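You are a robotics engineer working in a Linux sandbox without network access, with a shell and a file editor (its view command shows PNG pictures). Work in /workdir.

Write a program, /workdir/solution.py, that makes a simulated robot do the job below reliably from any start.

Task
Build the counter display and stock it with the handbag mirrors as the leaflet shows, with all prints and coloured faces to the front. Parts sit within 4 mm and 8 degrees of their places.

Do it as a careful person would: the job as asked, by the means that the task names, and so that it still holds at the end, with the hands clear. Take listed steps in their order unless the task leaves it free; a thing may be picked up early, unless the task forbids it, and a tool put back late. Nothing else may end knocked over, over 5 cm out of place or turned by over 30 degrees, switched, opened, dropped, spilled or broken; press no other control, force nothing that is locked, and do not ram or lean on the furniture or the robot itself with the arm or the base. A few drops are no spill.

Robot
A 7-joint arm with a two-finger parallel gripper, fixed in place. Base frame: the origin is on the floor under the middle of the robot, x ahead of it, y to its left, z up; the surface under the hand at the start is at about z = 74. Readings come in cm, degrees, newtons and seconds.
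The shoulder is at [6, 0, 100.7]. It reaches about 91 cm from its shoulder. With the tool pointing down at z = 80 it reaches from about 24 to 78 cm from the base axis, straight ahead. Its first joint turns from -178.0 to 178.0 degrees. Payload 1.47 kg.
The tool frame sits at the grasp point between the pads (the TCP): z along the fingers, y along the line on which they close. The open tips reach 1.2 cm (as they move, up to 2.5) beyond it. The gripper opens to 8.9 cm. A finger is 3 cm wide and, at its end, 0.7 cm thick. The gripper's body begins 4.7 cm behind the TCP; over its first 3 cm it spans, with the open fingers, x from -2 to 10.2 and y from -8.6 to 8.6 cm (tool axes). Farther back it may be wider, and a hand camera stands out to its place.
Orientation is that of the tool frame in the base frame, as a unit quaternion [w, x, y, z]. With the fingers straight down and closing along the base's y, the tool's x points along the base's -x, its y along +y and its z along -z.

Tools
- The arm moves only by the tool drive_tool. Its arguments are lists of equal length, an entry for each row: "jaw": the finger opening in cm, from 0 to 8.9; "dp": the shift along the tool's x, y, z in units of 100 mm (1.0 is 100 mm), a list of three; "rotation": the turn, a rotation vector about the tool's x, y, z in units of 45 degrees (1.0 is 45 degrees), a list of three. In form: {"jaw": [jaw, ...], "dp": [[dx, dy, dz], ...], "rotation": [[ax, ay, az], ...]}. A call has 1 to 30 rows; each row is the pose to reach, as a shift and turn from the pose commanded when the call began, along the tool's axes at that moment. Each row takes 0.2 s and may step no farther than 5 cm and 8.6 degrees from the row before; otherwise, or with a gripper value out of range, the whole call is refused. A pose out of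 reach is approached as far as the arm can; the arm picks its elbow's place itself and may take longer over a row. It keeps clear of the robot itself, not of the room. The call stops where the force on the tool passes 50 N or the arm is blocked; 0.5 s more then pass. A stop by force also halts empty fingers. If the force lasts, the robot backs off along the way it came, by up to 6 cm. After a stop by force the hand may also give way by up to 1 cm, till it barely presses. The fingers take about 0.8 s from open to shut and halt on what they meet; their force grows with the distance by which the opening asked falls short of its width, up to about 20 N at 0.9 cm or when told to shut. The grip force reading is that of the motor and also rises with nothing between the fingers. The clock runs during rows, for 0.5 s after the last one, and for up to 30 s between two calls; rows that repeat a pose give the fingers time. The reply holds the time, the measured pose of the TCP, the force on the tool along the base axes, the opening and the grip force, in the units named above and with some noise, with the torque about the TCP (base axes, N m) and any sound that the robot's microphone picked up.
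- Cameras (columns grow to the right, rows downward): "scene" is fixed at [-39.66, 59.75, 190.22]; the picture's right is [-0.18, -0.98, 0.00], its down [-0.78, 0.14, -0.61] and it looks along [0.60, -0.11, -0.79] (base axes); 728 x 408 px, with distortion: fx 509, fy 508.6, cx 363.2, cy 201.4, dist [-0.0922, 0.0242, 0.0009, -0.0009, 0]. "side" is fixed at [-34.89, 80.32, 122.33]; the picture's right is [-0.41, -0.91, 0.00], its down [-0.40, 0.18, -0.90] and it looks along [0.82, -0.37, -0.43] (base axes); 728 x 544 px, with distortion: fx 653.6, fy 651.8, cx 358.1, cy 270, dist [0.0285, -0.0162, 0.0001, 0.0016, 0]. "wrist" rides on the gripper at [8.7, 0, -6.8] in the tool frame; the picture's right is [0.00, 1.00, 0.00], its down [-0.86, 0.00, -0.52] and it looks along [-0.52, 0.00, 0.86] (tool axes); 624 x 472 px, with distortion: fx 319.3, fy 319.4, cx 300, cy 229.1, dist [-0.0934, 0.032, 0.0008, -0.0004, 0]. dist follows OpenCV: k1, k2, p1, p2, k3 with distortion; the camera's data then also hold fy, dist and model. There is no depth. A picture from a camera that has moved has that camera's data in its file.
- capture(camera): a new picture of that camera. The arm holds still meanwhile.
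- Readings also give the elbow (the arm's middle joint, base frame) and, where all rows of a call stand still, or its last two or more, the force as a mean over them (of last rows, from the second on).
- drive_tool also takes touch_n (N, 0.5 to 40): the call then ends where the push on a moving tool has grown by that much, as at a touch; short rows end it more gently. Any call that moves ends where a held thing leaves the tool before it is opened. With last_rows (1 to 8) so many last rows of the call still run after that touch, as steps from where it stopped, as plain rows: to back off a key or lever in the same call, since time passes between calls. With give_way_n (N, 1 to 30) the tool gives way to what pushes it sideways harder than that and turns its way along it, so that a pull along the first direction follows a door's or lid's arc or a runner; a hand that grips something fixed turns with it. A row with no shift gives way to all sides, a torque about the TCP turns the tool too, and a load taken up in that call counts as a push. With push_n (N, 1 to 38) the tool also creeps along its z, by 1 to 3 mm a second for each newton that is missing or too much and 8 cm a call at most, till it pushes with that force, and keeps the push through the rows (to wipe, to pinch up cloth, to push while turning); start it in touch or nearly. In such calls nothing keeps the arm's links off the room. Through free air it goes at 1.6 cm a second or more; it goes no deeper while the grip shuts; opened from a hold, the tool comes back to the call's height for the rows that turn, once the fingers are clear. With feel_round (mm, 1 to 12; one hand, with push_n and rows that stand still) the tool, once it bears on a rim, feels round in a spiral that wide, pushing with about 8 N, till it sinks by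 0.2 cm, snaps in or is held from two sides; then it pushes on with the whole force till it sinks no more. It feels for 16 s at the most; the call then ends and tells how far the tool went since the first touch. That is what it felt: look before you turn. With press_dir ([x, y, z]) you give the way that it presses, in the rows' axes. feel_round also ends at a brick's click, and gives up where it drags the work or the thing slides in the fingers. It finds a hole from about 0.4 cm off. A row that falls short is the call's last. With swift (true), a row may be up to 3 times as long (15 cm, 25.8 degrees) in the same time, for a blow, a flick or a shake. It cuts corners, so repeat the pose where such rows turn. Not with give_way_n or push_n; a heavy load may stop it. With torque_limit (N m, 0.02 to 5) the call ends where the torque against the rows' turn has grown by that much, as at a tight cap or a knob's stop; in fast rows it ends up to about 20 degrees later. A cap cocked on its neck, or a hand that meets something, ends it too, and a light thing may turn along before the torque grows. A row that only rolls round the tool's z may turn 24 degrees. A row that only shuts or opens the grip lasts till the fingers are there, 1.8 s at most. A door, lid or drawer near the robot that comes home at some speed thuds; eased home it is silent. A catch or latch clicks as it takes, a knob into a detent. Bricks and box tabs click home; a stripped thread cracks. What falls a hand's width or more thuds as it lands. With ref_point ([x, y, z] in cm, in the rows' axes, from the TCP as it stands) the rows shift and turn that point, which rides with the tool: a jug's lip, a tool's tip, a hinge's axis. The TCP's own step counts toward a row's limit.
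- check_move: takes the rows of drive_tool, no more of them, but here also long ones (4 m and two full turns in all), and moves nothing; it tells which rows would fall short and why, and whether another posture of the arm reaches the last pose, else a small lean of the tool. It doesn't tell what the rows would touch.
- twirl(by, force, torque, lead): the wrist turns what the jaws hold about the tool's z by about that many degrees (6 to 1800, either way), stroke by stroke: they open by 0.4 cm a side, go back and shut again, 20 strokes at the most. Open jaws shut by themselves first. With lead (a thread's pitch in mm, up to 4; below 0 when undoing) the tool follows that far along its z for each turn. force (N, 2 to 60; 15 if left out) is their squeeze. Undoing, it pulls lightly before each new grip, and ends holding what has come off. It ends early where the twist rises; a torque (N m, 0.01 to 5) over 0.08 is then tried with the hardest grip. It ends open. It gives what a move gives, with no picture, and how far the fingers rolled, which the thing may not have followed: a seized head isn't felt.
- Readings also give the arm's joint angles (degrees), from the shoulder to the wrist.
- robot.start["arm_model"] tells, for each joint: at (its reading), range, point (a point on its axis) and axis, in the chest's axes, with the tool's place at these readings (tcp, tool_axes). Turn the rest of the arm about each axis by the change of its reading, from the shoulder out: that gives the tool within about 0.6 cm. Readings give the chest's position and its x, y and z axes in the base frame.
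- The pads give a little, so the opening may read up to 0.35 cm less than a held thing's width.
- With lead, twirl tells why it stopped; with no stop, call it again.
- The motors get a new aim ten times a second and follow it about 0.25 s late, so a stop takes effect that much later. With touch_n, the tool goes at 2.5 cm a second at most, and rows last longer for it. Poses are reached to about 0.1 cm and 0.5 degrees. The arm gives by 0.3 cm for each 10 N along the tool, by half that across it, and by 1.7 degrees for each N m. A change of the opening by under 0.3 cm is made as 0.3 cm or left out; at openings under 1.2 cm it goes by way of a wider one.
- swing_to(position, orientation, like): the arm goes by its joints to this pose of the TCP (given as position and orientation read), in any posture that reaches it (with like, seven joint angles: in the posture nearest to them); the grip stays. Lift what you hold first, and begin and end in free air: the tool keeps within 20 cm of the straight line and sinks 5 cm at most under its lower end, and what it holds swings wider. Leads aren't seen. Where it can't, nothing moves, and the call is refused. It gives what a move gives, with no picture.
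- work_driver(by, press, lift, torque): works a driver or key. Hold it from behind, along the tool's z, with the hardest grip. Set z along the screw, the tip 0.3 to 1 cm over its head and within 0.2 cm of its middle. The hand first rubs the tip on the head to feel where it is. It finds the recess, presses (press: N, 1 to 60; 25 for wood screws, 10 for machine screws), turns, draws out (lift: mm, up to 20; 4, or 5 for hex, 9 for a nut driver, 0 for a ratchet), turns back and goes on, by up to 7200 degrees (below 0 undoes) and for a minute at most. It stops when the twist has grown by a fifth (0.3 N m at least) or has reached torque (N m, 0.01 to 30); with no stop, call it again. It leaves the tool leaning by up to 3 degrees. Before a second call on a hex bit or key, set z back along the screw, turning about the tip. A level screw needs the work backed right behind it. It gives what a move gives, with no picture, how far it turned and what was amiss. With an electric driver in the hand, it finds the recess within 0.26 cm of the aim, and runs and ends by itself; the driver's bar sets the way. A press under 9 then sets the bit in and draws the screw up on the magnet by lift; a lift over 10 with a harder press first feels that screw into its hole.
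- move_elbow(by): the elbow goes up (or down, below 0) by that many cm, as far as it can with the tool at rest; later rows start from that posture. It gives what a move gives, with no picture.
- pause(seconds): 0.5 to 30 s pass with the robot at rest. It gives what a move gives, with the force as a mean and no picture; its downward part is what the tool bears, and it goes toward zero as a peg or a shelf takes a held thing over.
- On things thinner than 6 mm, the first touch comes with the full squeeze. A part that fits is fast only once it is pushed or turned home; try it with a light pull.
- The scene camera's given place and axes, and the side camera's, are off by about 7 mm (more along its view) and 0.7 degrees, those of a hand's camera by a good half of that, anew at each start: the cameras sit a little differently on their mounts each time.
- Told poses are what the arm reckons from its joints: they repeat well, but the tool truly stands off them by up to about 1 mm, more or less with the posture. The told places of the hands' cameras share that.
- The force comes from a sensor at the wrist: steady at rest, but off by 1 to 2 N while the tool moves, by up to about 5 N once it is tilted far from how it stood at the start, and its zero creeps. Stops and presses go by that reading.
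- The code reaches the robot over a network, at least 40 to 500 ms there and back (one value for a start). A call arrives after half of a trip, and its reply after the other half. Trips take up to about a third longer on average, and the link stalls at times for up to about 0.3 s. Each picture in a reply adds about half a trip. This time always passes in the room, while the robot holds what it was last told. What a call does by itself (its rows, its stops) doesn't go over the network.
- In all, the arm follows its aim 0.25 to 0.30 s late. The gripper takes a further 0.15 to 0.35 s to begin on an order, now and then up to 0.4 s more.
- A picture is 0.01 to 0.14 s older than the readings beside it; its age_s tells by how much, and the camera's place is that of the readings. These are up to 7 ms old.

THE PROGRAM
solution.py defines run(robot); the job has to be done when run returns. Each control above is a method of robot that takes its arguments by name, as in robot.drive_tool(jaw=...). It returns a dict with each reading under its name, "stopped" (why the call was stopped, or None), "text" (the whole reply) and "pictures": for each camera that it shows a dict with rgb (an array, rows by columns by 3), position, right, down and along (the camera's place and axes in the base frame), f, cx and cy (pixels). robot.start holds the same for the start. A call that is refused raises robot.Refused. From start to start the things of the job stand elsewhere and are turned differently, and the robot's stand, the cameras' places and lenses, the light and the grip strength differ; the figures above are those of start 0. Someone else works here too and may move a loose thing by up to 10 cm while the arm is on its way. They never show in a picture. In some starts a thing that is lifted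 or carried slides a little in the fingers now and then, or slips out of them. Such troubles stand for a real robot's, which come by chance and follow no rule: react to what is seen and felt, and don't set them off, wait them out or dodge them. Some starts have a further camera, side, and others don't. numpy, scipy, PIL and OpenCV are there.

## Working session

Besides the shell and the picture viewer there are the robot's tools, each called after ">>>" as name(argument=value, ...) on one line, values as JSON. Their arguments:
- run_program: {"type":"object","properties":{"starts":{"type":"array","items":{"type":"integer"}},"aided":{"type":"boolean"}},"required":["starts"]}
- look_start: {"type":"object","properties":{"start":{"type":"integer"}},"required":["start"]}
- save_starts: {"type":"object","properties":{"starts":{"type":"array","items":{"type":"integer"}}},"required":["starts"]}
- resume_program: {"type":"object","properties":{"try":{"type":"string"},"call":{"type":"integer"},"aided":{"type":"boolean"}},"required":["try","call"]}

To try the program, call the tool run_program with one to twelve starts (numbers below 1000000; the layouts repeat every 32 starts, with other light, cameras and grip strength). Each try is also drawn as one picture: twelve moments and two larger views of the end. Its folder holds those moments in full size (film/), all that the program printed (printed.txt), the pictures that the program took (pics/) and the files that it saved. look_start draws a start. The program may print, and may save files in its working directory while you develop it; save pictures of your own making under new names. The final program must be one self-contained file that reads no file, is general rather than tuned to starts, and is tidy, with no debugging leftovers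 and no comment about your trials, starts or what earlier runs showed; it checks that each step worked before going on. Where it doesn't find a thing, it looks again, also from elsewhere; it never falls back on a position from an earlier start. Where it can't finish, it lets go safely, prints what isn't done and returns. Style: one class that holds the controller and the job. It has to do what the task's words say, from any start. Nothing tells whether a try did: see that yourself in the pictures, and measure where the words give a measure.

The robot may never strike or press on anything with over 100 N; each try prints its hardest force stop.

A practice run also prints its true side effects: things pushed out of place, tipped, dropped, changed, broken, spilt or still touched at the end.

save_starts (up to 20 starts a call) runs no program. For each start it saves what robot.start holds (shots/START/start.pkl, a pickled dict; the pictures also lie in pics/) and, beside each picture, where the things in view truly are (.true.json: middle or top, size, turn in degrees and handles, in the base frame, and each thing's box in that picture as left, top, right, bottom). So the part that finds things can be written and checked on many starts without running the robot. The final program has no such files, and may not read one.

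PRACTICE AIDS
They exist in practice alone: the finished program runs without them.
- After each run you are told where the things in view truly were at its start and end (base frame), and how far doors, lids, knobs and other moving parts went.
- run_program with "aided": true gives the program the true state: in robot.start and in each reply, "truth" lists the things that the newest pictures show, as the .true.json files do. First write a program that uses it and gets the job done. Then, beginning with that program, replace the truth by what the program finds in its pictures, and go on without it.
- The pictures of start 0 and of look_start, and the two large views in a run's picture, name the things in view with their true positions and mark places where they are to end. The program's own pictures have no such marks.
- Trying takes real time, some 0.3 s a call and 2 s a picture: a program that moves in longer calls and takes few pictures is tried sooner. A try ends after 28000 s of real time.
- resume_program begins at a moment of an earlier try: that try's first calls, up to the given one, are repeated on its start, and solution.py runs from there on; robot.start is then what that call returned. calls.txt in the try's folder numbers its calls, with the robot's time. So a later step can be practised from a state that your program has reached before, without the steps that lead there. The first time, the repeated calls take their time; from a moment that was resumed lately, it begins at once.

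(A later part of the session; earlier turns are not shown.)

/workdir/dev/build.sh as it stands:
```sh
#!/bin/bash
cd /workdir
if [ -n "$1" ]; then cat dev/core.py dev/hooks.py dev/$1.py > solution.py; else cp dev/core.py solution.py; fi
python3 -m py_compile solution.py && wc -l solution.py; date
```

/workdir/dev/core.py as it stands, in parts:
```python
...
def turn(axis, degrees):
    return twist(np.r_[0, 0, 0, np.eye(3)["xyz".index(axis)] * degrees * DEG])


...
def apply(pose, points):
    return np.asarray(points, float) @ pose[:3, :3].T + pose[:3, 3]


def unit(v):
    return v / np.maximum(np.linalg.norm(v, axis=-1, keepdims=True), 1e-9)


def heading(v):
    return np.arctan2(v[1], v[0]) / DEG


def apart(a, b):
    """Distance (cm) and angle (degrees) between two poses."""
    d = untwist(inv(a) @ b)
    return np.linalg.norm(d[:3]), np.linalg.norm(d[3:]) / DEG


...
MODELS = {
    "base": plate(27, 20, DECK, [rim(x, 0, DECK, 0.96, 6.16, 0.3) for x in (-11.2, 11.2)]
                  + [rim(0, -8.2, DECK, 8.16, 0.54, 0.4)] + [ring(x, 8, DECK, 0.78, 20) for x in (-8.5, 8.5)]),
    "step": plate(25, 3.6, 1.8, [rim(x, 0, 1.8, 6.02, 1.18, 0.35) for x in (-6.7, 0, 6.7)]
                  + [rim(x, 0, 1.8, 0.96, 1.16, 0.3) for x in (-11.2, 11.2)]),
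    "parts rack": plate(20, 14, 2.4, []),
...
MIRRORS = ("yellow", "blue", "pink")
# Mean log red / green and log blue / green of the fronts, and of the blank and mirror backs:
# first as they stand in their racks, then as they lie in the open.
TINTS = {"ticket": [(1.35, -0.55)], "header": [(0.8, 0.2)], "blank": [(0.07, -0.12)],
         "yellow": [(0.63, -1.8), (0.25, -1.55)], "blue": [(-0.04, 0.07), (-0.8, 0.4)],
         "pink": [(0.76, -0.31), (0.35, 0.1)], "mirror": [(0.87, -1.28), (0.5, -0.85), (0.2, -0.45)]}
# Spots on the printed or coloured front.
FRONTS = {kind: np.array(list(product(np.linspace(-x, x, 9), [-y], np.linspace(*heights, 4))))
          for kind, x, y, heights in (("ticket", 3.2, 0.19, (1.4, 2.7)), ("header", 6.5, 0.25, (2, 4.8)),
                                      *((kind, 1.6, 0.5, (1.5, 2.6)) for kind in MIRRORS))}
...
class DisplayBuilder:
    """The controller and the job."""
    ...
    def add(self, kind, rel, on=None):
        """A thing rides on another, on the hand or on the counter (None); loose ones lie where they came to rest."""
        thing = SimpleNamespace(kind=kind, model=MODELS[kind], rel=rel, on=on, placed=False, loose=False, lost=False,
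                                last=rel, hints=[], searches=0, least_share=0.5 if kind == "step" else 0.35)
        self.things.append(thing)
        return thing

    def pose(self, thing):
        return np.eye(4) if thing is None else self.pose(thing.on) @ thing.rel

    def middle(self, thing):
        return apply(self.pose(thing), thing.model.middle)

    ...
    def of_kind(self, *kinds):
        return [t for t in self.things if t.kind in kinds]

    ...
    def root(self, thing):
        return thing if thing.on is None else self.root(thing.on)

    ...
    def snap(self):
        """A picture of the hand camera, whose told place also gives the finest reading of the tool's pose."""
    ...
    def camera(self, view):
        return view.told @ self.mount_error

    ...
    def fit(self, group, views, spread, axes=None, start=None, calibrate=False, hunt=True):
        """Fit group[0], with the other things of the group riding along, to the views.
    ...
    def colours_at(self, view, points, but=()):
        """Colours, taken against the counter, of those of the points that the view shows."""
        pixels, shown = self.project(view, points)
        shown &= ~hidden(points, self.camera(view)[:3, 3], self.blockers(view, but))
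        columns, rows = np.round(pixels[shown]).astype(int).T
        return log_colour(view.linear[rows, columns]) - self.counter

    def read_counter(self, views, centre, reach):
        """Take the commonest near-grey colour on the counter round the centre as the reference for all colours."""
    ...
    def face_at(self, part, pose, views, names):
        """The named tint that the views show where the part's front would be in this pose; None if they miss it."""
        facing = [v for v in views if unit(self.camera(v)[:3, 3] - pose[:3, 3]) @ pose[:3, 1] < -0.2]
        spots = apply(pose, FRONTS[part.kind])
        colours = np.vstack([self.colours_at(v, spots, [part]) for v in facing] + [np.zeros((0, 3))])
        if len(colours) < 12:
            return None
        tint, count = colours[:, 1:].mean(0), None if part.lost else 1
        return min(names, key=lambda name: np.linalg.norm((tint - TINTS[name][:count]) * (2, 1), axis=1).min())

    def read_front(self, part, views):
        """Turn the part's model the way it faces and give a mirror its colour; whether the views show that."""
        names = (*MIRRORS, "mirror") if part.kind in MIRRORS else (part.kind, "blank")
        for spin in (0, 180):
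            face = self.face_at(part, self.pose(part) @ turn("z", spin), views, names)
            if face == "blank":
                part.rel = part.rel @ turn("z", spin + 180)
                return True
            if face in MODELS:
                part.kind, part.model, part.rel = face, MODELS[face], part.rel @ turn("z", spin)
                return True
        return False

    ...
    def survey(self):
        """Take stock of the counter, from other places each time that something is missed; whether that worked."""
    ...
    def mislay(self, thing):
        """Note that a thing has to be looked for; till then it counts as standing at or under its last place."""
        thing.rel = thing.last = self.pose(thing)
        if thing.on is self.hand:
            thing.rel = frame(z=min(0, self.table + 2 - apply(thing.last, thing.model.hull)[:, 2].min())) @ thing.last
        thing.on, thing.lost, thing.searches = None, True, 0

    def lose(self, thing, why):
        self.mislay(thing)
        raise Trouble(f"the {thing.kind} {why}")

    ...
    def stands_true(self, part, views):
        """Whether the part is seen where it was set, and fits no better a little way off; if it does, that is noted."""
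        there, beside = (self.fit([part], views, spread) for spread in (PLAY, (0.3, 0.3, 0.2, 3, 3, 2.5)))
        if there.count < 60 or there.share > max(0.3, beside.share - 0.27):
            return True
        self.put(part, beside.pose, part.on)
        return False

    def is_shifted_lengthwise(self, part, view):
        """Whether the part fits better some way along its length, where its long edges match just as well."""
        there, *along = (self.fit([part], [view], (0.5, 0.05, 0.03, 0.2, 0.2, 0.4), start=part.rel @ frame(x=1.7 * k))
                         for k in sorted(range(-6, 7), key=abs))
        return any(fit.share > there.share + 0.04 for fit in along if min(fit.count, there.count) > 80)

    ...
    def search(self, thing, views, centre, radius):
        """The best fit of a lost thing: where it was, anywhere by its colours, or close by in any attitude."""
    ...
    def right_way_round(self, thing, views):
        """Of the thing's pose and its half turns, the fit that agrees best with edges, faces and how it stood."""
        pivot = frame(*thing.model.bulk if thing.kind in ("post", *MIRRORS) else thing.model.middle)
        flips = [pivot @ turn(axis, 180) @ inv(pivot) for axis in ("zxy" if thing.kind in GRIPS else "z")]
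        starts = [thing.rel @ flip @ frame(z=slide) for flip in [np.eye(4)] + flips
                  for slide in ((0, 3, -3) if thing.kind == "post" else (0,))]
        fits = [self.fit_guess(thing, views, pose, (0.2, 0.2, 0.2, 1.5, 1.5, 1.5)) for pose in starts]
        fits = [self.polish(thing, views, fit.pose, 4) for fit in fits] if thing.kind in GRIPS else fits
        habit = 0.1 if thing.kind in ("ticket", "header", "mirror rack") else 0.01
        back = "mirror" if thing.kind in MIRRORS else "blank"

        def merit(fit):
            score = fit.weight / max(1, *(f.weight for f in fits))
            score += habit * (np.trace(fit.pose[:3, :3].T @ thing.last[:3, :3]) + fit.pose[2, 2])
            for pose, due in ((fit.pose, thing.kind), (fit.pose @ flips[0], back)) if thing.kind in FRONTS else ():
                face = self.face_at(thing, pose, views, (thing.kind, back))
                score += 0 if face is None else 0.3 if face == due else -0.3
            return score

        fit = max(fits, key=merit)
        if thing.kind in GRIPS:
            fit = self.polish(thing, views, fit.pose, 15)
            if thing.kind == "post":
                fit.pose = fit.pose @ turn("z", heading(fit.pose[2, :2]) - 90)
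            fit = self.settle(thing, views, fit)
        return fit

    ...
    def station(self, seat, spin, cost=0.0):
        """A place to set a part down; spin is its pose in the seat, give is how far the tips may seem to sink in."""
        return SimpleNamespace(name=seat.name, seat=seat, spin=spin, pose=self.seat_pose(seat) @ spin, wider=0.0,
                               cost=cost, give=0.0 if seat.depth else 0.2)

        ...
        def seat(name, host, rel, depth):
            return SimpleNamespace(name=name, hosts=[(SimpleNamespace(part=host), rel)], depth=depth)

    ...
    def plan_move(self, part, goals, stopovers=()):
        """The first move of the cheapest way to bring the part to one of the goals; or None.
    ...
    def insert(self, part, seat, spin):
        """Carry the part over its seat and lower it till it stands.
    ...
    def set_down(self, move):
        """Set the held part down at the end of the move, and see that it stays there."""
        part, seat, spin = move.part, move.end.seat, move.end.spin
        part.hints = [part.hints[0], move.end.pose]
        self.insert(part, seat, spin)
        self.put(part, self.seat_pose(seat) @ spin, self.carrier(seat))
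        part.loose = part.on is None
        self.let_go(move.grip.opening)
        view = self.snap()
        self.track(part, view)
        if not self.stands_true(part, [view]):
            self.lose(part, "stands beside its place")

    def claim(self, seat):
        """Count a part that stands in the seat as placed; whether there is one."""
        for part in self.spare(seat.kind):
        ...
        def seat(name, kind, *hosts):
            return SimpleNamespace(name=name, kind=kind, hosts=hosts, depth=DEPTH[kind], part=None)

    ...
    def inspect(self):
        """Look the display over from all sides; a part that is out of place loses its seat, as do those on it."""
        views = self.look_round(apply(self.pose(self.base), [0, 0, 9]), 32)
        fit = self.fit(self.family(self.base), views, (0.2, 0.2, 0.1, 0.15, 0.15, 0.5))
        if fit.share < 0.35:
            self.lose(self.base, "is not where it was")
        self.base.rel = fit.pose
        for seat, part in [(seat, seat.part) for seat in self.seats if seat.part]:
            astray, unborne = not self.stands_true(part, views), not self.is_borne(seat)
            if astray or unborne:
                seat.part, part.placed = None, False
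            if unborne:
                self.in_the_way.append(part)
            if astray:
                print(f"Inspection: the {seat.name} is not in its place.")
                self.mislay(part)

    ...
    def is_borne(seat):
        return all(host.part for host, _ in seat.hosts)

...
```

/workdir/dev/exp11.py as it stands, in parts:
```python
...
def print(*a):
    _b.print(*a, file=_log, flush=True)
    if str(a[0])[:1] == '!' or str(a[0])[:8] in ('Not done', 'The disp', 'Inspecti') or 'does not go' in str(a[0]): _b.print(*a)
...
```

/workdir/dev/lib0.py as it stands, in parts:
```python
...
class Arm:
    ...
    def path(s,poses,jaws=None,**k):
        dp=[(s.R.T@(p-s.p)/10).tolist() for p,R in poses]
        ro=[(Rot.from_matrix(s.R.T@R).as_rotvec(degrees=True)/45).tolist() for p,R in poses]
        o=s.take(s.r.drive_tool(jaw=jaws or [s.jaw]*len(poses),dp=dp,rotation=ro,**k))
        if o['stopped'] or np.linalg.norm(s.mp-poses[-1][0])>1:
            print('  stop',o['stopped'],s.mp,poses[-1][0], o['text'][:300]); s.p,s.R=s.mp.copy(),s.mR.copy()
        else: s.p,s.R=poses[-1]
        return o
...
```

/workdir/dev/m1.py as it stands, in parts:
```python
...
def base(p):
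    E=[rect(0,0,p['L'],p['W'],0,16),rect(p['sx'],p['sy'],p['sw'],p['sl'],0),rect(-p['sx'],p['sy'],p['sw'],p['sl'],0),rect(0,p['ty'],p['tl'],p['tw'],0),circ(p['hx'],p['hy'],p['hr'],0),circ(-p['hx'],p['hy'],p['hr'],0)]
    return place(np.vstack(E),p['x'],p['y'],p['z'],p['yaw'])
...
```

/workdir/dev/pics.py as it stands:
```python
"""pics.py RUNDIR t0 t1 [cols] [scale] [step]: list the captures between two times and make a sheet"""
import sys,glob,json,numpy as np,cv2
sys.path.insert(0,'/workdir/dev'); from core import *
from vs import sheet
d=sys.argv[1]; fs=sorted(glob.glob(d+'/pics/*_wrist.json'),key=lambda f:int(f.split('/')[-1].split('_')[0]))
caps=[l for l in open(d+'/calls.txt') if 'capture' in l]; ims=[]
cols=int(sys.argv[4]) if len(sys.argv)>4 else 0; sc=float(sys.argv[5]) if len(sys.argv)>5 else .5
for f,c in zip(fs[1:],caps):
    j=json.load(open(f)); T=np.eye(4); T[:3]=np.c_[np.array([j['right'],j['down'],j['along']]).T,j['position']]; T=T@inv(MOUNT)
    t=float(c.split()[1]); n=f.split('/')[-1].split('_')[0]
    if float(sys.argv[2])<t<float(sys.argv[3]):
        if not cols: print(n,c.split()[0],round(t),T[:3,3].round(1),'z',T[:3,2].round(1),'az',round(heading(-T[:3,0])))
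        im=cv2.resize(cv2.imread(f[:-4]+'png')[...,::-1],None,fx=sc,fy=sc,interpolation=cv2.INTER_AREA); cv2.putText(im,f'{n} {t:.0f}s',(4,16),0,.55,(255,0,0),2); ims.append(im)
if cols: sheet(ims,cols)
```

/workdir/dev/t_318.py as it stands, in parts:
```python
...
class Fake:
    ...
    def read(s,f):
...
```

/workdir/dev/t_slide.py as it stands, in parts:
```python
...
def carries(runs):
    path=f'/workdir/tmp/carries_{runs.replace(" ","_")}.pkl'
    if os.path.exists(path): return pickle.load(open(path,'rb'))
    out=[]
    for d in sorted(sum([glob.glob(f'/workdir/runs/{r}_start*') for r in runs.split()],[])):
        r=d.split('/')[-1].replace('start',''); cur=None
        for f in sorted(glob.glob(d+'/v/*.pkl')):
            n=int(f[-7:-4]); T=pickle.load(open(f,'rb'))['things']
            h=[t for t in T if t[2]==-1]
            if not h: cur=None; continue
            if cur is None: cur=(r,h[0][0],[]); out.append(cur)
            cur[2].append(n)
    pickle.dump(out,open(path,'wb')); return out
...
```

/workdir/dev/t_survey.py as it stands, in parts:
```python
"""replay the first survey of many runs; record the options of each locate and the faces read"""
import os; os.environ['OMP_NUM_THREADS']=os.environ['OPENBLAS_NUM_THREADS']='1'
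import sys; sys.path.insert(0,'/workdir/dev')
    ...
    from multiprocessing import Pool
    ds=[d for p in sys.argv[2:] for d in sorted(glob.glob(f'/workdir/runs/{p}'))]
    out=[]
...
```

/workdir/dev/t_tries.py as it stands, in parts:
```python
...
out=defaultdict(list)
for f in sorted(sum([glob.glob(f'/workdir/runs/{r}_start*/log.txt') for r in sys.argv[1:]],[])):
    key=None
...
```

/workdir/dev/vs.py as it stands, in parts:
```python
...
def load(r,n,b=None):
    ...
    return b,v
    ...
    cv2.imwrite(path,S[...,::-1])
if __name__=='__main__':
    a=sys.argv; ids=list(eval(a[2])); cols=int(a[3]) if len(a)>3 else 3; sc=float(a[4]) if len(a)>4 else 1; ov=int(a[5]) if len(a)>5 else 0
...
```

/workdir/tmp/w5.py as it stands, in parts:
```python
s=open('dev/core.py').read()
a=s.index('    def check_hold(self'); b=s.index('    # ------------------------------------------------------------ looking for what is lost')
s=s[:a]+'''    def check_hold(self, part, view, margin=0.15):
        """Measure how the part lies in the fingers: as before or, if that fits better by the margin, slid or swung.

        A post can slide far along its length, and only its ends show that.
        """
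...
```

View /workdir/tmp/a.png

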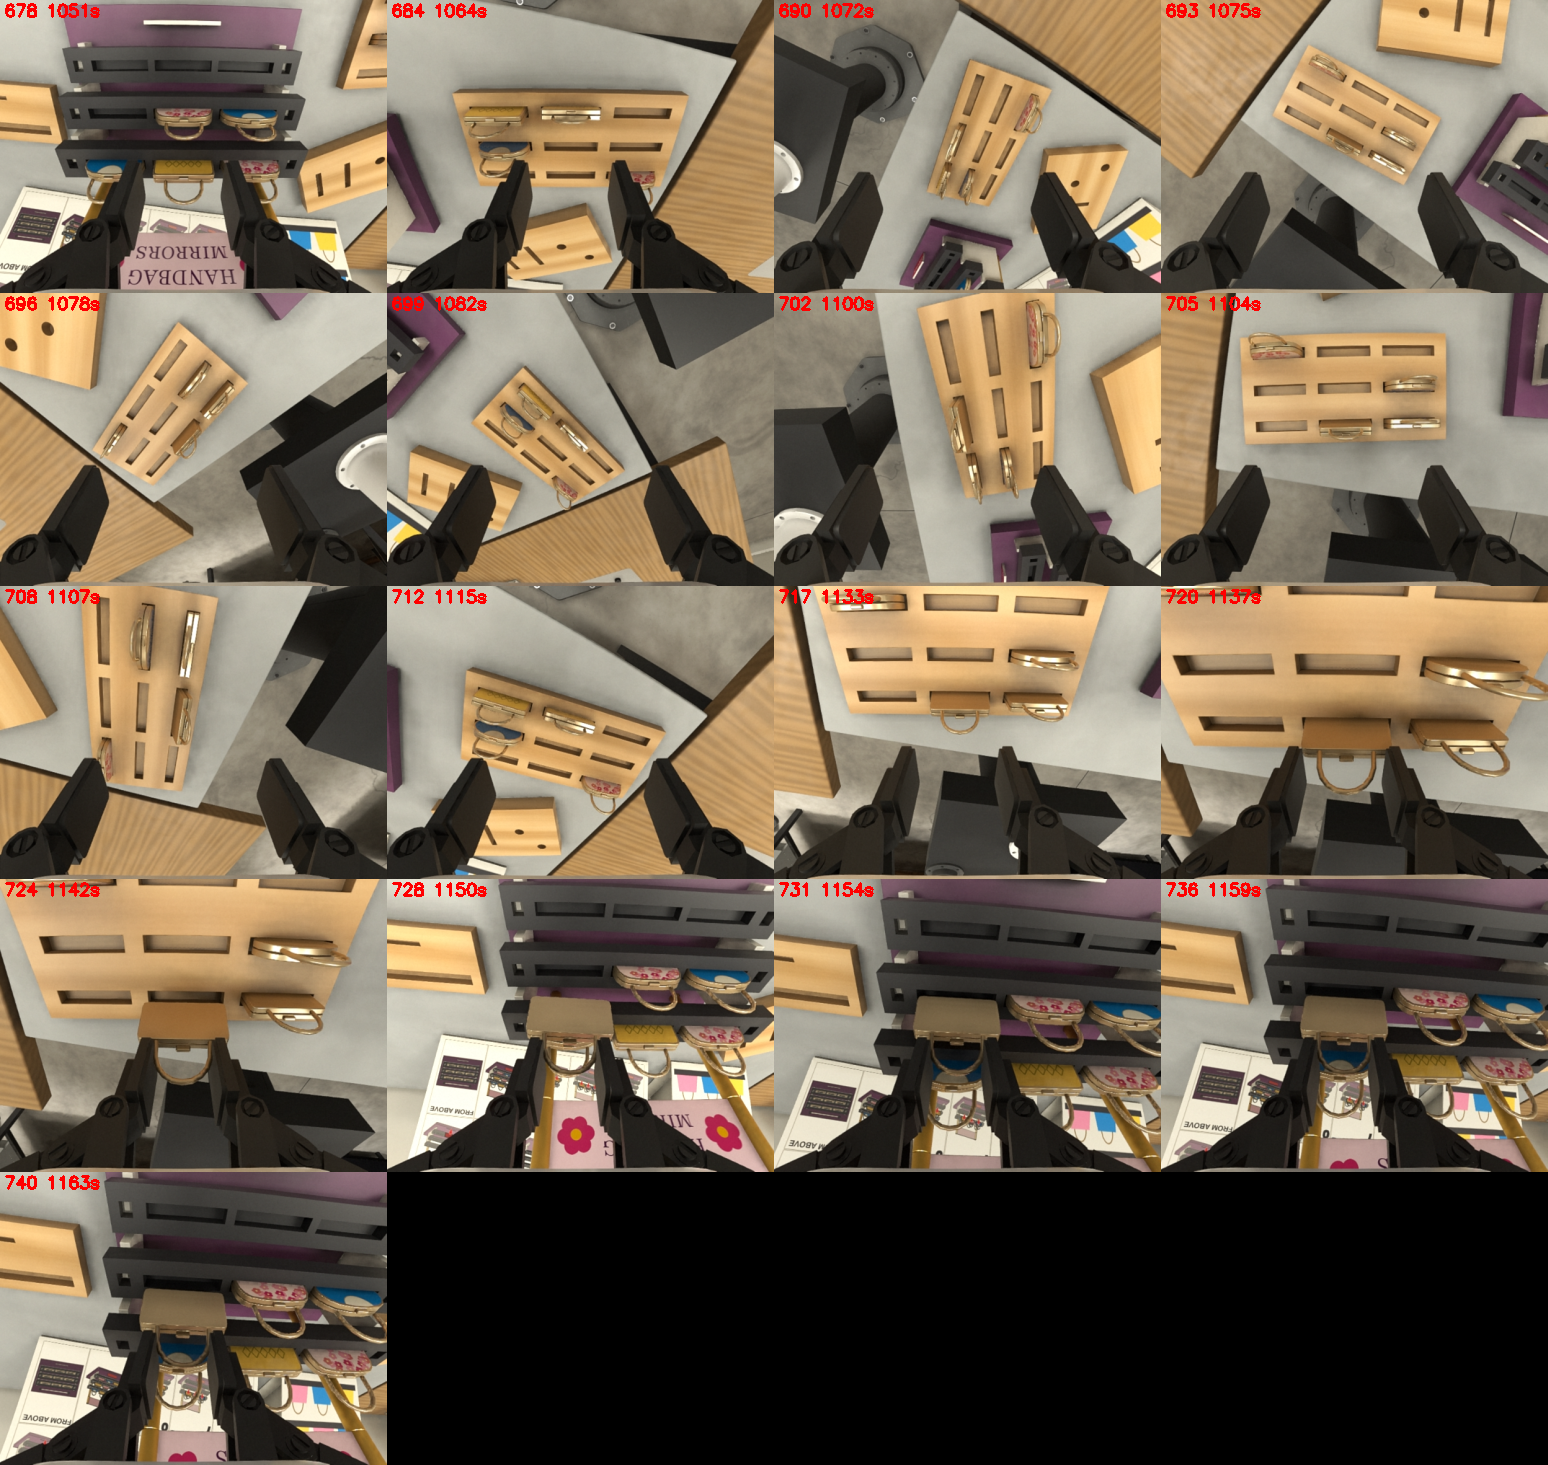

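```bash
cd /workdir; cat > dev/t_327.py <<'E'
import sys; sys.path.insert(0,'/workdir/dev')
from t_318 import *
d='/workdir/runs/070_start327'
class B3(B):
    loud=0
    def face_at(s,part,pose,views,names):
        r=DisplayBuilder.face_at(s,part,pose,views,names)
        if s.loud:
            cos=[-unit(s.camera(v)[:3,3]-pose[:3,3])@pose[:3,1] for v in views]
            cols=[s.colours_at(v,apply(pose,FRONTS[part.kind]),[part]) for v,c in zip(views,cos) if c>0.2]
            print('   face yaw %4.0f up %.2f'%(heading(pose[:,0]),pose[2,2]),np.array(cos),[(len(c),c.mean(0)) for c in cols if len(c)],r)
        return r
    def polish(s,*a):
        f=super().polish(*a); print(' polish',f.pose[:3,3],round(heading(f.pose[:,0])),'up',f.pose[:3,2],'share %.2f n %d w %.0f'%(f.share,f.count,f.weight)); return f
r=Fake(d); b=B3(r); b.survey(); b.loud=1
near=lambda x,y:min(b.of_kind(*MIRRORS),key=lambda t:np.linalg.norm(b.pose(t)[:2,3]-(x,y)))
keep=[near(34.4,22),near(35.7,14.6),near(39.8,15.4),near(41.3,30.9)]
b.things=[t for t in b.things if t.kind not in MIRRORS or any(t is k for k in keep)]
m=keep[0]; b.mislay(m); b.gap=8.89
r.files=[f'{d}/pics/{n}_wrist.png' for n in (690,693,696,699,702,705,708,712)]
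V=[b.snap() for _ in range(8)]
m.rel=b.search(m,V[:4],np.r_[b.middle(m)[:2],b.table+1],12).pose
m.rel=b.search(m,V[4:],b.middle(m),3).pose
f=b.right_way_round(m,V[4:]); print(f.pose[:3,3],heading(f.pose[:,0]),f.share)
E
python3 dev/t_327.py 2>&1 | grep -v "^   [0-9]"; sed -n 1330,1372p dev/core.py
```

```text
 polish [33.68 22.06 74.75] -79 up [ 0.02 -0.01  1.  ] share 0.57 n 450 w 6
 polish [34.11 22.1  74.36] 101 up [ 0.03 -0.01  1.  ] share 0.62 n 431 w 7
 polish [34.09 22.15 77.72] -77 up [-0.   -0.13 -0.99] share 0.00 n 276 w -5
 polish [32.66 21.63 78.01] 92 up [ 0.27 -0.04 -0.96] share 0.00 n 249 w -5
   face yaw  -79 up 1.00 [-0.07 -0.04 -0.04  0.42] [(36, array([-1.6 ,  0.6 , -1.05]))] mirror
   face yaw  101 up 1.00 [ 0.07  0.04  0.04 -0.42] [] None
   face yaw  101 up 1.00 [ 0.05  0.02  0.01 -0.43] [] None
   face yaw  -79 up 1.00 [-0.05 -0.02 -0.01  0.43] [(36, array([-1.43,  0.59, -1.11]))] mirror
   face yaw  -77 up -0.99 [ 0.07  0.02 -0.01 -0.5 ] [] None
   face yaw  103 up -0.99 [-0.07 -0.02  0.01  0.5 ] [(17, array([-1.76,  0.62, -1.07]))] mirror
   face yaw   92 up -0.96 [-0.33 -0.38 -0.4   0.13] [] None
   face yaw  -88 up -0.96 [ 0.33  0.38  0.4  -0.13] [(28, array([-0.64,  0.36, -0.63])), (28, array([-1.07,  0.36, -0.62])), (28, array([-1.09,  0.4 , -0.67]))] mirror
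 polish [34.14 21.93 74.35] 101 up [0.02 0.04 1.  ] share 0.65 n 427 w 7
[34.14 21.93 74.35] 100.56077781501804 0.6536680067260577
    def has_room(self, thing, pose):
        """Whether the thing can be there: neither sunk into the counter nor in the place of another."""
        others = [apply(self.pose(t), t.model.bulk) for t in self.known() if t is not thing]
        return apply(pose, thing.model.hull)[:, 2].min() > self.table - 1.2 and \
            np.linalg.norm(others - apply(pose, thing.model.bulk), axis=1).min() > 0.85

    def fit_guess(self, thing, views, pose, spread, hunt=True):
        """Fit a thing from a guess at its pose; the fit's weight grows with the edges found."""
        fit = self.fit(self.family(thing), views, spread, frame(*apply(pose, thing.model.middle)), pose, hunt=hunt)
        if thing.kind == "post":
            colours = np.vstack([self.colours_at(view, apply(fit.pose, BRASS), [thing]) for view in views])
            fit.share += 0.35 * likeness(colours, "brass").sum() / (len(colours) + 1) - 0.11
        fit.share *= self.has_room(thing, fit.pose)
        fit.weight = (fit.share - 0.3) * np.sqrt(fit.count)
        return fit

    def polish(self, thing, views, pose, tries):
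        """The best of several fits that start close to the pose."""
        middle, spread = frame(*thing.model.middle), (0.3, 0.3, 0.3, 8, 8, 8)
        best = self.fit_guess(thing, views, pose, spread, False)
        for _ in range(tries):
            nudge = twist(self.random.normal(0, np.r_[0.1, 0.1, 0.1, 0.25 / levers(thing.model)]))
            fit = self.fit_guess(thing, views, best.pose @ middle @ nudge @ inv(middle), spread, False)
            best = max(best, fit, key=lambda f: f.weight)
        return best

    def settle(self, part, views, fit):
        """The fit of the part resting squarely on what is under it, if the views allow that; else the given fit."""
        pose, middle = fit.pose, apply(fit.pose, part.model.middle)
        rest = max(RESTS[part.kind], key=lambda r: r[2, :3] @ pose[2, :3])
        others = np.concatenate([self.pose(t) @ t.model.boxes for t in self.known() if t.on is None])
        tops = [top for other, top in zip(others, corners(others)[..., 2].max(1))
                if within(np.array([[*middle[:2], other[2, 3]]]), other[None])[0]]
        flat = frame(*middle[:2], max([self.table] + tops), heading(pose[:3, :3] @ rest[0, :3])) @ rest
        if apart(flat, pose)[1] < 12 and abs(apply(flat, part.model.middle)[2] - middle[2]) < 0.5:
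            square = self.fit_guess(part, views, flat, (0.15, 0.15, 0.06, 0.1, 0.1, 2))
            if square.share > fit.share - 0.04:
                return square
        return fit

    def search(self, thing, views, centre, radius):
        """The best fit of a lost thing: where it was, anywhere by its colours, or close by in any attitude."""
        guesses = [(pose, (0.2, 0.2, 0.15, 1, 1, 1)) for pose in (thing.rel, *thing.hints)]
```

```bash
cd /workdir && cat > dev/t_face.py <<'E'
"""tints of the fronts and backs of parts that stand in the display, from the dev runs' saved views"""
import os; os.environ['OMP_NUM_THREADS']=os.environ['OPENBLAS_NUM_THREADS']='1'
import sys; sys.path.insert(0,'/workdir/dev')
from vs import *
import vs
def one(d):
    r=d.split('/')[-1].replace('_start','_'); n=len(glob.glob(d+'/v/*.pkl')); out=[]
    if n<100: return out
    b,_=load(r,12); V=[load(r,k)[1] for k in range(6)]
    b.things,th=[],b.things; b.read_counter(V,np.array([55,5]),25); b.things=th[:1]; base=th[0]
    b.read_counter(V,base.rel[:2,3]+4*unit(base.rel[:2,3]),20); counter=b.counter
    seen=set()
    for k in range(40,n):
        D=pickle.load(open(f'{d}/v/{k:03d}.pkl','rb'))
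        if any(on==-1 for _,_,on,_ in D['things']): continue
        b,v=load(r,k); b.counter=counter
        for i,t in enumerate(b.things):
            if t.kind in FRONTS and t.on is not None and b.root(t) is b.things[0]:
                tag='set' if i not in seen else 'insp' if k>=n-4 else None; seen.add(i)
                if tag is None: continue
                for side,P in(('front',b.pose(t)),('back',b.pose(t)@turn('z',180))):
                    c=-unit(b.camera(v)[:3,3]-P[:3,3])@P[:3,1]
                    if c>0.2:
                        col=b.colours_at(v,apply(P,FRONTS[t.kind]),[t])
                        if len(col): out.append((r,k,i,t.kind,tag,side,c,len(col),col.mean(0),np.median(col,0)))
    return out
if __name__=='__main__':
    from multiprocessing import Pool
    ds=[d for p in sys.argv[1:] for d in sorted(glob.glob(f'/workdir/runs/{p}'))]
    with Pool(2) as P: out=sum(P.map(one,ds),[])
    pickle.dump(out,open('/workdir/tmp/faces.pkl','wb')); print(len(out),len({o[0] for o in out}))
E
time python3 dev/t_face.py '029_*' '034_*' '042_*' '043_*' '044_*' '049_*' '050_*' '053_*' '066_*' '069_*' 2>&1 | tail -5
python3 - <<'E'
import pickle,numpy as np,matplotlib
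matplotlib.use('Agg'); import matplotlib.pyplot as P
E
```

```text
1406 52
real	0m25.112s
user	0m27.103s
sys	0m4.182s
Traceback (most recent call last):
  File "<stdin>", line 1, in <module>
ModuleNotFoundError: No module named 'matplotlib'
```

```bash
cd /workdir && cat > dev/t_face2.py <<'E'
import sys,pickle,numpy as np,cv2
sys.path.insert(0,'/workdir/dev'); from core import *
from collections import defaultdict
np.set_printoptions(precision=2,suppress=True,linewidth=170)
D=pickle.load(open('/workdir/tmp/faces.pkl','rb')); G=defaultdict(list)
dist=lambda t,n:np.linalg.norm((t-TINTS[n])*(2,1),axis=1).min()
im=np.full((700,900,3),255,np.uint8); col={'yellow':(0,190,230),'blue':(255,60,0),'pink':(200,100,255),'ticket':(0,0,200),'header':(120,0,120)}
for r,k,i,kind,tag,side,c,n,mean,med in D:
    if n<12: continue
    back='mirror' if kind in MIRRORS else 'blank'; t=mean[1:]
    m=dist(t,back)-dist(t,kind); m=m if side=='front' else -m
    G[kind if kind not in MIRRORS or side=='front' else 'any mirror',side,tag].append((round(float(m),2),r,k,round(float(c),2),n,t))
    cv2.circle(im,(int(500+t[0]*170),int(250-t[1]*170)),2,col[kind] if side=='front' else (0,0,0) if kind in MIRRORS else (0,170,0),-1)
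for n,ts in TINTS.items():
    for t in ts: p=(int(500+t[0]*170),int(250-t[1]*170)); cv2.drawMarker(im,p,(0,0,0),0,14,1); cv2.putText(im,n,(p[0]+6,p[1]-4),0,.4,(0,0,0),1)
cv2.imwrite('/workdir/tmp/a.png',im)
for key,v in sorted(G.items()):
    v.sort(key=lambda x:x[0]); print(key,len(v),'wrong',sum(x[0]<0 for x in v),'median',v[len(v)//2][0],np.median([x[5] for x in v],0),v[:2])
E
python3 dev/t_face2.py | cut -c1-240
```

```text
('any mirror', 'back', 'insp') 268 wrong 4 median 0.68 [ 0.41 -0.49] [(-0.14, '050_195', 164, 0.32, 36, array([ 0.48, -0.26])), (-0.08, '050_189', 135, 0.3, 36, array([ 0.45, -0.3 ]))]
('blue', 'front', 'insp') 124 wrong 0 median 2.15 [-0.95  0.52] [(0.64, '044_180', 125, 0.24, 36, array([-0.41,  0.25])), (0.65, '044_173', 148, 0.22, 36, array([-0.34,  0.23]))]
('blue', 'front', 'set') 120 wrong 0 median 2.16 [-1.27  0.61] [(2.04, '050_187', 95, 0.38, 36, array([-0.77,  0.39])), (2.06, '053_299', 89, 0.39, 36, array([-0.88,  0.8 ]))]
('header', 'back', 'insp') 38 wrong 0 median 1.35 [ 0.11 -0.17] [(0.99, '049_181', 127, 0.29, 36, array([ 0.2 , -0.33])), (1.14, '044_182', 125, 0.31, 36, array([ 0.16, -0.22]))]
('header', 'front', 'insp') 141 wrong 2 median 1.49 [0.88 0.24] [(-0.06, '066_301', 101, 0.75, 16, array([0.42, 0.06])), (-0.02, '069_319', 149, 0.41, 20, array([ 0.44, -0.05]))]
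('header', 'front', 'set') 1 wrong 0 median 1.49 [0.83 0.23] [(1.49, '042_258', 89, 0.85, 36, array([0.83, 0.23]))]
('pink', 'front', 'insp') 144 wrong 0 median 0.64 [ 0.72 -0.01] [(0.42, '029_138', 123, 0.21, 36, array([0.59, 0.02])), (0.48, '050_191', 125, 0.2, 36, array([ 0.66, -0.2 ]))]
('pink', 'front', 'set') 128 wrong 0 median 0.73 [0.81 0.02] [(0.57, '044_177', 124, 0.37, 36, array([0.68, 0.  ])), (0.6, '044_178', 160, 0.37, 36, array([0.69, 0.  ]))]
('ticket', 'back', 'insp') 95 wrong 0 median 1.81 [ 0.27 -0.03] [(0.34, '050_188', 153, 0.22, 36, array([0.67, 0.27])), (0.41, '050_188', 155, 0.32, 36, array([0.65, 0.24]))]
('ticket', 'front', 'insp') 6 wrong 0 median 1.71 [1.24 0.12] [(0.9, '042_260', 214, 0.2, 36, array([0.99, 0.03])), (1.05, '050_195', 167, 0.21, 36, array([1.03, 0.05]))]
('ticket', 'front', 'set') 1 wrong 0 median 2.42 [ 1.72 -0.07] [(2.42, '042_269', 123, 0.87, 36, array([ 1.72, -0.07]))]
('yellow', 'front', 'insp') 166 wrong 0 median 0.67 [ 0.54 -1.84] [(0.01, '050_194', 137, 0.2, 36, array([ 0.51, -1.36])), (0.18, '044_182', 127, 0.23, 36, array([ 0.5 , -1.46]))]
('yellow', 'front', 'set') 136 wrong 0 median 0.7 [ 0.55 -1.99] [(0.59, '053_299', 107, 0.38, 36, array([ 0.66, -2.46])), (0.59, '053_299', 113, 0.38, 36, array([ 0.65, -2.58]))]
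```

View /workdir/tmp/a.png

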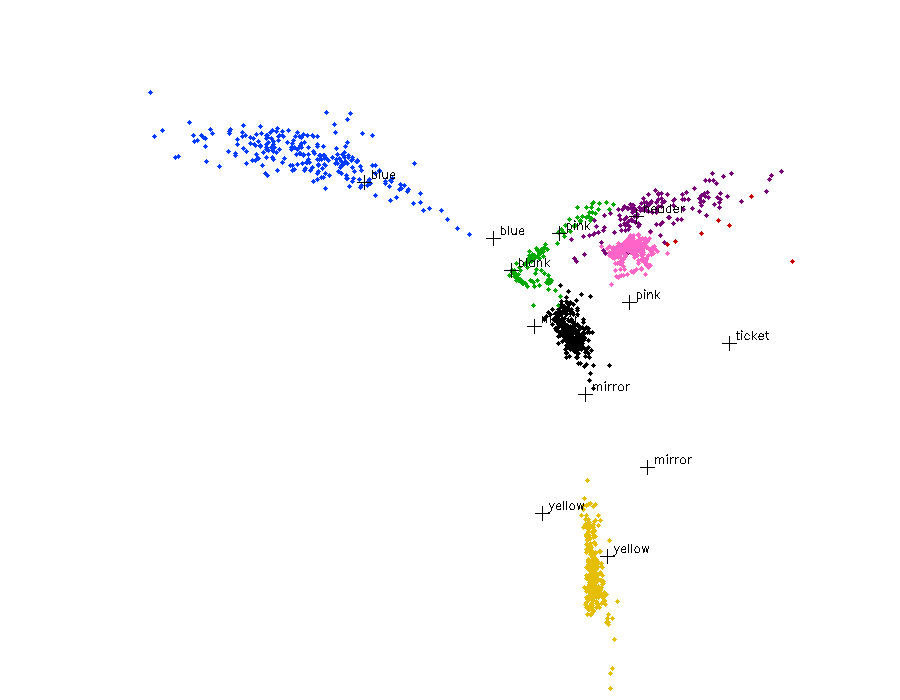

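```bash
cd /workdir && python3 - <<'E'
s=open('dev/core.py').read()
def rep(a,b):
    global s
    assert s.count(a)==1,a
    s=s.replace(a,b)
rep('''# first as they stand in their racks, then as they lie in the open.''','''# first as they stand in their racks, then as they look elsewhere.''')
rep('''         "pink": [(0.76, -0.31), (0.35, 0.1)], "mirror": [(0.87, -1.28), (0.5, -0.85), (0.2, -0.45)]}
''','''         "pink": [(0.76, -0.31), (0.35, 0.1), (0.75, 0.0)],
         "mirror": [(0.87, -1.28), (0.5, -0.85), (0.2, -0.45), (0.42, -0.45)]}
# What each part's front may show, and last what its back does.
FACES = {"ticket": ("ticket", "blank"), "header": ("header", "blank"), **dict.fromkeys(MIRRORS, (*MIRRORS, "mirror"))}
''')
rep('''        tint, count = colours[:, 1:].mean(0), None if part.lost else 1
''','''        tint, count = colours[:, 1:].mean(0), 1 if self.root(part).kind == "mirror rack" else None
''')
rep('''        names = (*MIRRORS, "mirror") if part.kind in MIRRORS else (part.kind, "blank")
        for spin in (0, 180):
            face = self.face_at(part, self.pose(part) @ turn("z", spin), views, names)
''','''        for spin in (0, 180):
            face = self.face_at(part, self.pose(part) @ turn("z", spin), views, FACES[part.kind])
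''')
rep('''    def is_shifted_lengthwise(self''','''    def faces_true(self, part, views):
        """Whether a part of the display shows the front that it should; if not, its way round or colour is noted."""
        if part.kind not in FACES or self.root(part) is not self.base:
            return True
        names = FACES[part.kind]
        front, back = (self.face_at(part, self.pose(part) @ turn("z", spin), views, names) for spin in (0, 180))
        if front in MIRRORS and front != part.kind:
            part.kind, part.model = front, MODELS[front]
            return False
        if front == part.kind or back == names[-1] or not (front or back):
            return True
        part.rel = part.rel @ turn("z", 180)
        return False

    def is_shifted_lengthwise(self''')
rep('''        habit = 0.1 if thing.kind in ("ticket", "header", "mirror rack") else 0.01
        back = "mirror" if thing.kind in MIRRORS else "blank"

        def merit(fit):
            score = fit.weight / max(1, *(f.weight for f in fits))
            score += habit * (np.trace(fit.pose[:3, :3].T @ thing.last[:3, :3]) + fit.pose[2, 2])
            for pose, due in ((fit.pose, thing.kind), (fit.pose @ flips[0], back)) if thing.kind in FRONTS else ():
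                face = self.face_at(thing, pose, views, (thing.kind, back))
''','''        habit = 0.1 if thing.kind in ("ticket", "header", "mirror rack") else 0.01
        if thing.kind in FACES and not thing.loose and apart(thing.rel @ pivot, thing.last @ pivot)[0] < 1.0:
            habit = 0.3
        names = (thing.kind, FACES[thing.kind][-1]) if thing.kind in FACES else ()

        def merit(fit):
            score = fit.weight / max(1, *(f.weight for f in fits))
            score += habit * (np.trace(fit.pose[:3, :3].T @ thing.last[:3, :3]) + fit.pose[2, 2])
            for pose, due in zip((fit.pose, fit.pose @ flips[0]), names):
                face = self.face_at(thing, pose, views, names)
''')
rep('''            self.lose(part, "stands beside its place")
''','''            self.lose(part, "stands beside its place")
        if not self.faces_true(part, [view]):
            self.lose(part, "shows the wrong face")
''')
rep('''            astray, unborne = not self.stands_true(part, views), not self.is_borne(seat)
''','''            astray = not (self.stands_true(part, views) and self.faces_true(part, views))
            unborne = not self.is_borne(seat)
''')
open('dev/core.py','w').write(s)
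E
awk 'length>120' dev/core.py; python3 dev/t_327.py 2>&1 | tail -1; python3 dev/t_face2.py | cut -c1-150
cat > dev/t_face3.py <<'E'
"""faces_true on the saved set-down and inspection views, with the model as it was and turned round"""
import os; os.environ['OMP_NUM_THREADS']=os.environ['OPENBLAS_NUM_THREADS']='1'
import sys,re; sys.path.insert(0,'/workdir/dev')
from vs import *
from collections import Counter
def one(d):
    r=d.split('/')[-1].replace('_start','_'); n=len(glob.glob(d+'/v/*.pkl')); out=[]
    if n<100: return out
    b,_=load(r,12); V=[load(r,k)[1] for k in range(6)]
    b.things,th=[],b.things; b.read_counter(V,np.array([55,5]),25); b.things=th[:1]; base=th[0]
    b.read_counter(V,base.rel[:2,3]+4*unit(base.rel[:2,3]),20); counter=b.counter
    log=open(d+'/log.txt').read()
    sets={m for m in re.findall(r'fit base\+\d+ v\[(\d+(?:, \d+)+)\]',log[log.index('== left side'):])}
    jobs=[('insp',[int(x) for x in m.split(', ')],None) for m in sets]
    jobs+=[('set',[o[1]],o[2]) for o in FA if o[0]==r and o[4]=='set']
    for tag,ks,only in jobs:
        V=[load(r,k)[1] for k in ks]; b,_=load(r,ks[-1]); b.counter=counter; b.base=b.things[0]
        for i,t in enumerate(b.things):
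            if t.kind in FACES and (t.placed if only is None else i==only):
                kind,rel=t.kind,t.rel; res=[]
                for spin in(0,180):
                    t.rel=rel@turn('z',spin); res.append(b.faces_true(t,V)); t.kind,t.model,t.rel=kind,MODELS[kind],rel
                out.append((r,ks,tag,kind,*res))
    return out
FA=pickle.load(open('/workdir/tmp/faces.pkl','rb'))
if __name__=='__main__':
    from multiprocessing import Pool
    ds=[d for p in sys.argv[1:] for d in sorted(glob.glob(f'/workdir/runs/{p}'))]
    with Pool(2) as P: out=sum(P.map(one,ds),[])
    for k,v in sorted(Counter((o[2],o[3],'false alarm' if not o[4] else 'turn missed' if o[5] else 'ok') for o in out).items()): print(k,v)
    print([o for o in out if not o[4]])
E
python3 dev/t_face3.py '029_*' '034_*' '042_*' '043_*' '044_*' '049_*' '050_*' '053_*' '066_*' '069_*'
```

```text
[33.67 22.07 74.75] -79.39325221077243 0.5702772160538316
('any mirror', 'back', 'insp') 268 wrong 0 median 0.92 [ 0.41 -0.49] [(0.1, '049_181', 127, 0.47, 36, array([ 0.65, -0.68])), (0.23, '050_195', 164, 0
('blue', 'front', 'insp') 124 wrong 0 median 2.15 [-0.95  0.52] [(0.64, '044_180', 125, 0.24, 36, array([-0.41,  0.25])), (0.65, '044_173', 148, 0.22,
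('blue', 'front', 'set') 120 wrong 0 median 2.16 [-1.27  0.61] [(2.04, '050_187', 95, 0.38, 36, array([-0.77,  0.39])), (2.06, '053_299', 89, 0.39, 36
('header', 'back', 'insp') 38 wrong 0 median 1.35 [ 0.11 -0.17] [(0.99, '049_181', 127, 0.29, 36, array([ 0.2 , -0.33])), (1.14, '044_182', 125, 0.31,
('header', 'front', 'insp') 141 wrong 2 median 1.49 [0.88 0.24] [(-0.06, '066_301', 101, 0.75, 16, array([0.42, 0.06])), (-0.02, '069_319', 149, 0.41,
('header', 'front', 'set') 1 wrong 0 median 1.49 [0.83 0.23] [(1.49, '042_258', 89, 0.85, 36, array([0.83, 0.23]))]
('pink', 'front', 'insp') 144 wrong 0 median 0.66 [ 0.72 -0.01] [(0.27, '029_138', 123, 0.21, 36, array([0.59, 0.02])), (0.3, '050_191', 125, 0.2, 36,
('pink', 'front', 'set') 128 wrong 0 median 0.78 [0.81 0.02] [(0.55, '044_177', 124, 0.37, 36, array([0.68, 0.  ])), (0.6, '044_178', 160, 0.37, 36, a
('ticket', 'back', 'insp') 95 wrong 0 median 1.81 [ 0.27 -0.03] [(0.34, '050_188', 153, 0.22, 36, array([0.67, 0.27])), (0.41, '050_188', 155, 0.32, 3
('ticket', 'front', 'insp') 6 wrong 0 median 1.71 [1.24 0.12] [(0.9, '042_260', 214, 0.2, 36, array([0.99, 0.03])), (1.05, '050_195', 167, 0.21, 36, a
('ticket', 'front', 'set') 1 wrong 0 median 2.42 [ 1.72 -0.07] [(2.42, '042_269', 123, 0.87, 36, array([ 1.72, -0.07]))]
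('yellow', 'front', 'insp') 166 wrong 0 median 0.67 [ 0.54 -1.84] [(0.01, '050_194', 137, 0.2, 36, array([ 0.51, -1.36])), (0.18, '044_182', 127, 0.23
('yellow', 'front', 'set') 136 wrong 0 median 0.7 [ 0.55 -1.99] [(0.59, '053_299', 107, 0.38, 36, array([ 0.66, -2.46])), (0.59, '053_299', 113, 0.38,
('insp', 'blue', 'ok') 112
('insp', 'blue', 'turn missed') 8
('insp', 'header', 'ok') 80
('insp', 'pink', 'ok') 125
('insp', 'pink', 'turn missed') 3
('insp', 'ticket', 'ok') 77
('insp', 'ticket', 'turn missed') 3
('insp', 'yellow', 'ok') 135
('insp', 'yellow', 'turn missed') 1
('set', 'blue', 'ok') 120
('set', 'header', 'ok') 1
('set', 'pink', 'ok') 128
('set', 'ticket', 'ok') 1
('set', 'yellow', 'ok') 136
[]
```

```bash
cd /workdir; cat > dev/exp14.py <<'E'
class Dev2(Dev):
    def survey(s):
        ok = super().survey(); k = round(s.base.rel[0, 3] * 10) % 2
        flip = lambda t: setattr(t, 'rel', t.rel @ turn('z', 180))
        s.todo = {'pink mirror of the top row', 'yellow mirror of the middle row', 'blue mirror of the bottom row'}
        t = s.of_kind('ticket' if s.base.rel[1, 3] > 15 else 'header')[0]; flip(t); print('! flipped', t.kind)
        return ok
    def plan_for(s, seat):
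        if seat.name in s.todo:
            s.todo.remove(seat.name); m = DisplayBuilder.plan_for(s, seat); t = m.part
            t.rel = t.rel @ turn('z', 180); print('! flipped', seat.name)
            return s.plan_move(t, [s.station(seat, np.eye(4))]) or super().plan_for(seat)
        return super().plan_for(seat)
    def lose(s, thing, why):
        print('! lose', thing.kind, why, round(s.last['t'])); super().lose(thing, why)
    def faces_true(s, part, views):
        r = super().faces_true(part, views)
        if not r: print('! wrong face', part.kind, len(views))
        return r
def run(robot):
    b = Dev2(robot); b.run(); print('! t', b.last['t'], 'views', b.nv)
E
dev/build.sh exp14
```

```text
2023 solution.py
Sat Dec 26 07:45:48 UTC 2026
```

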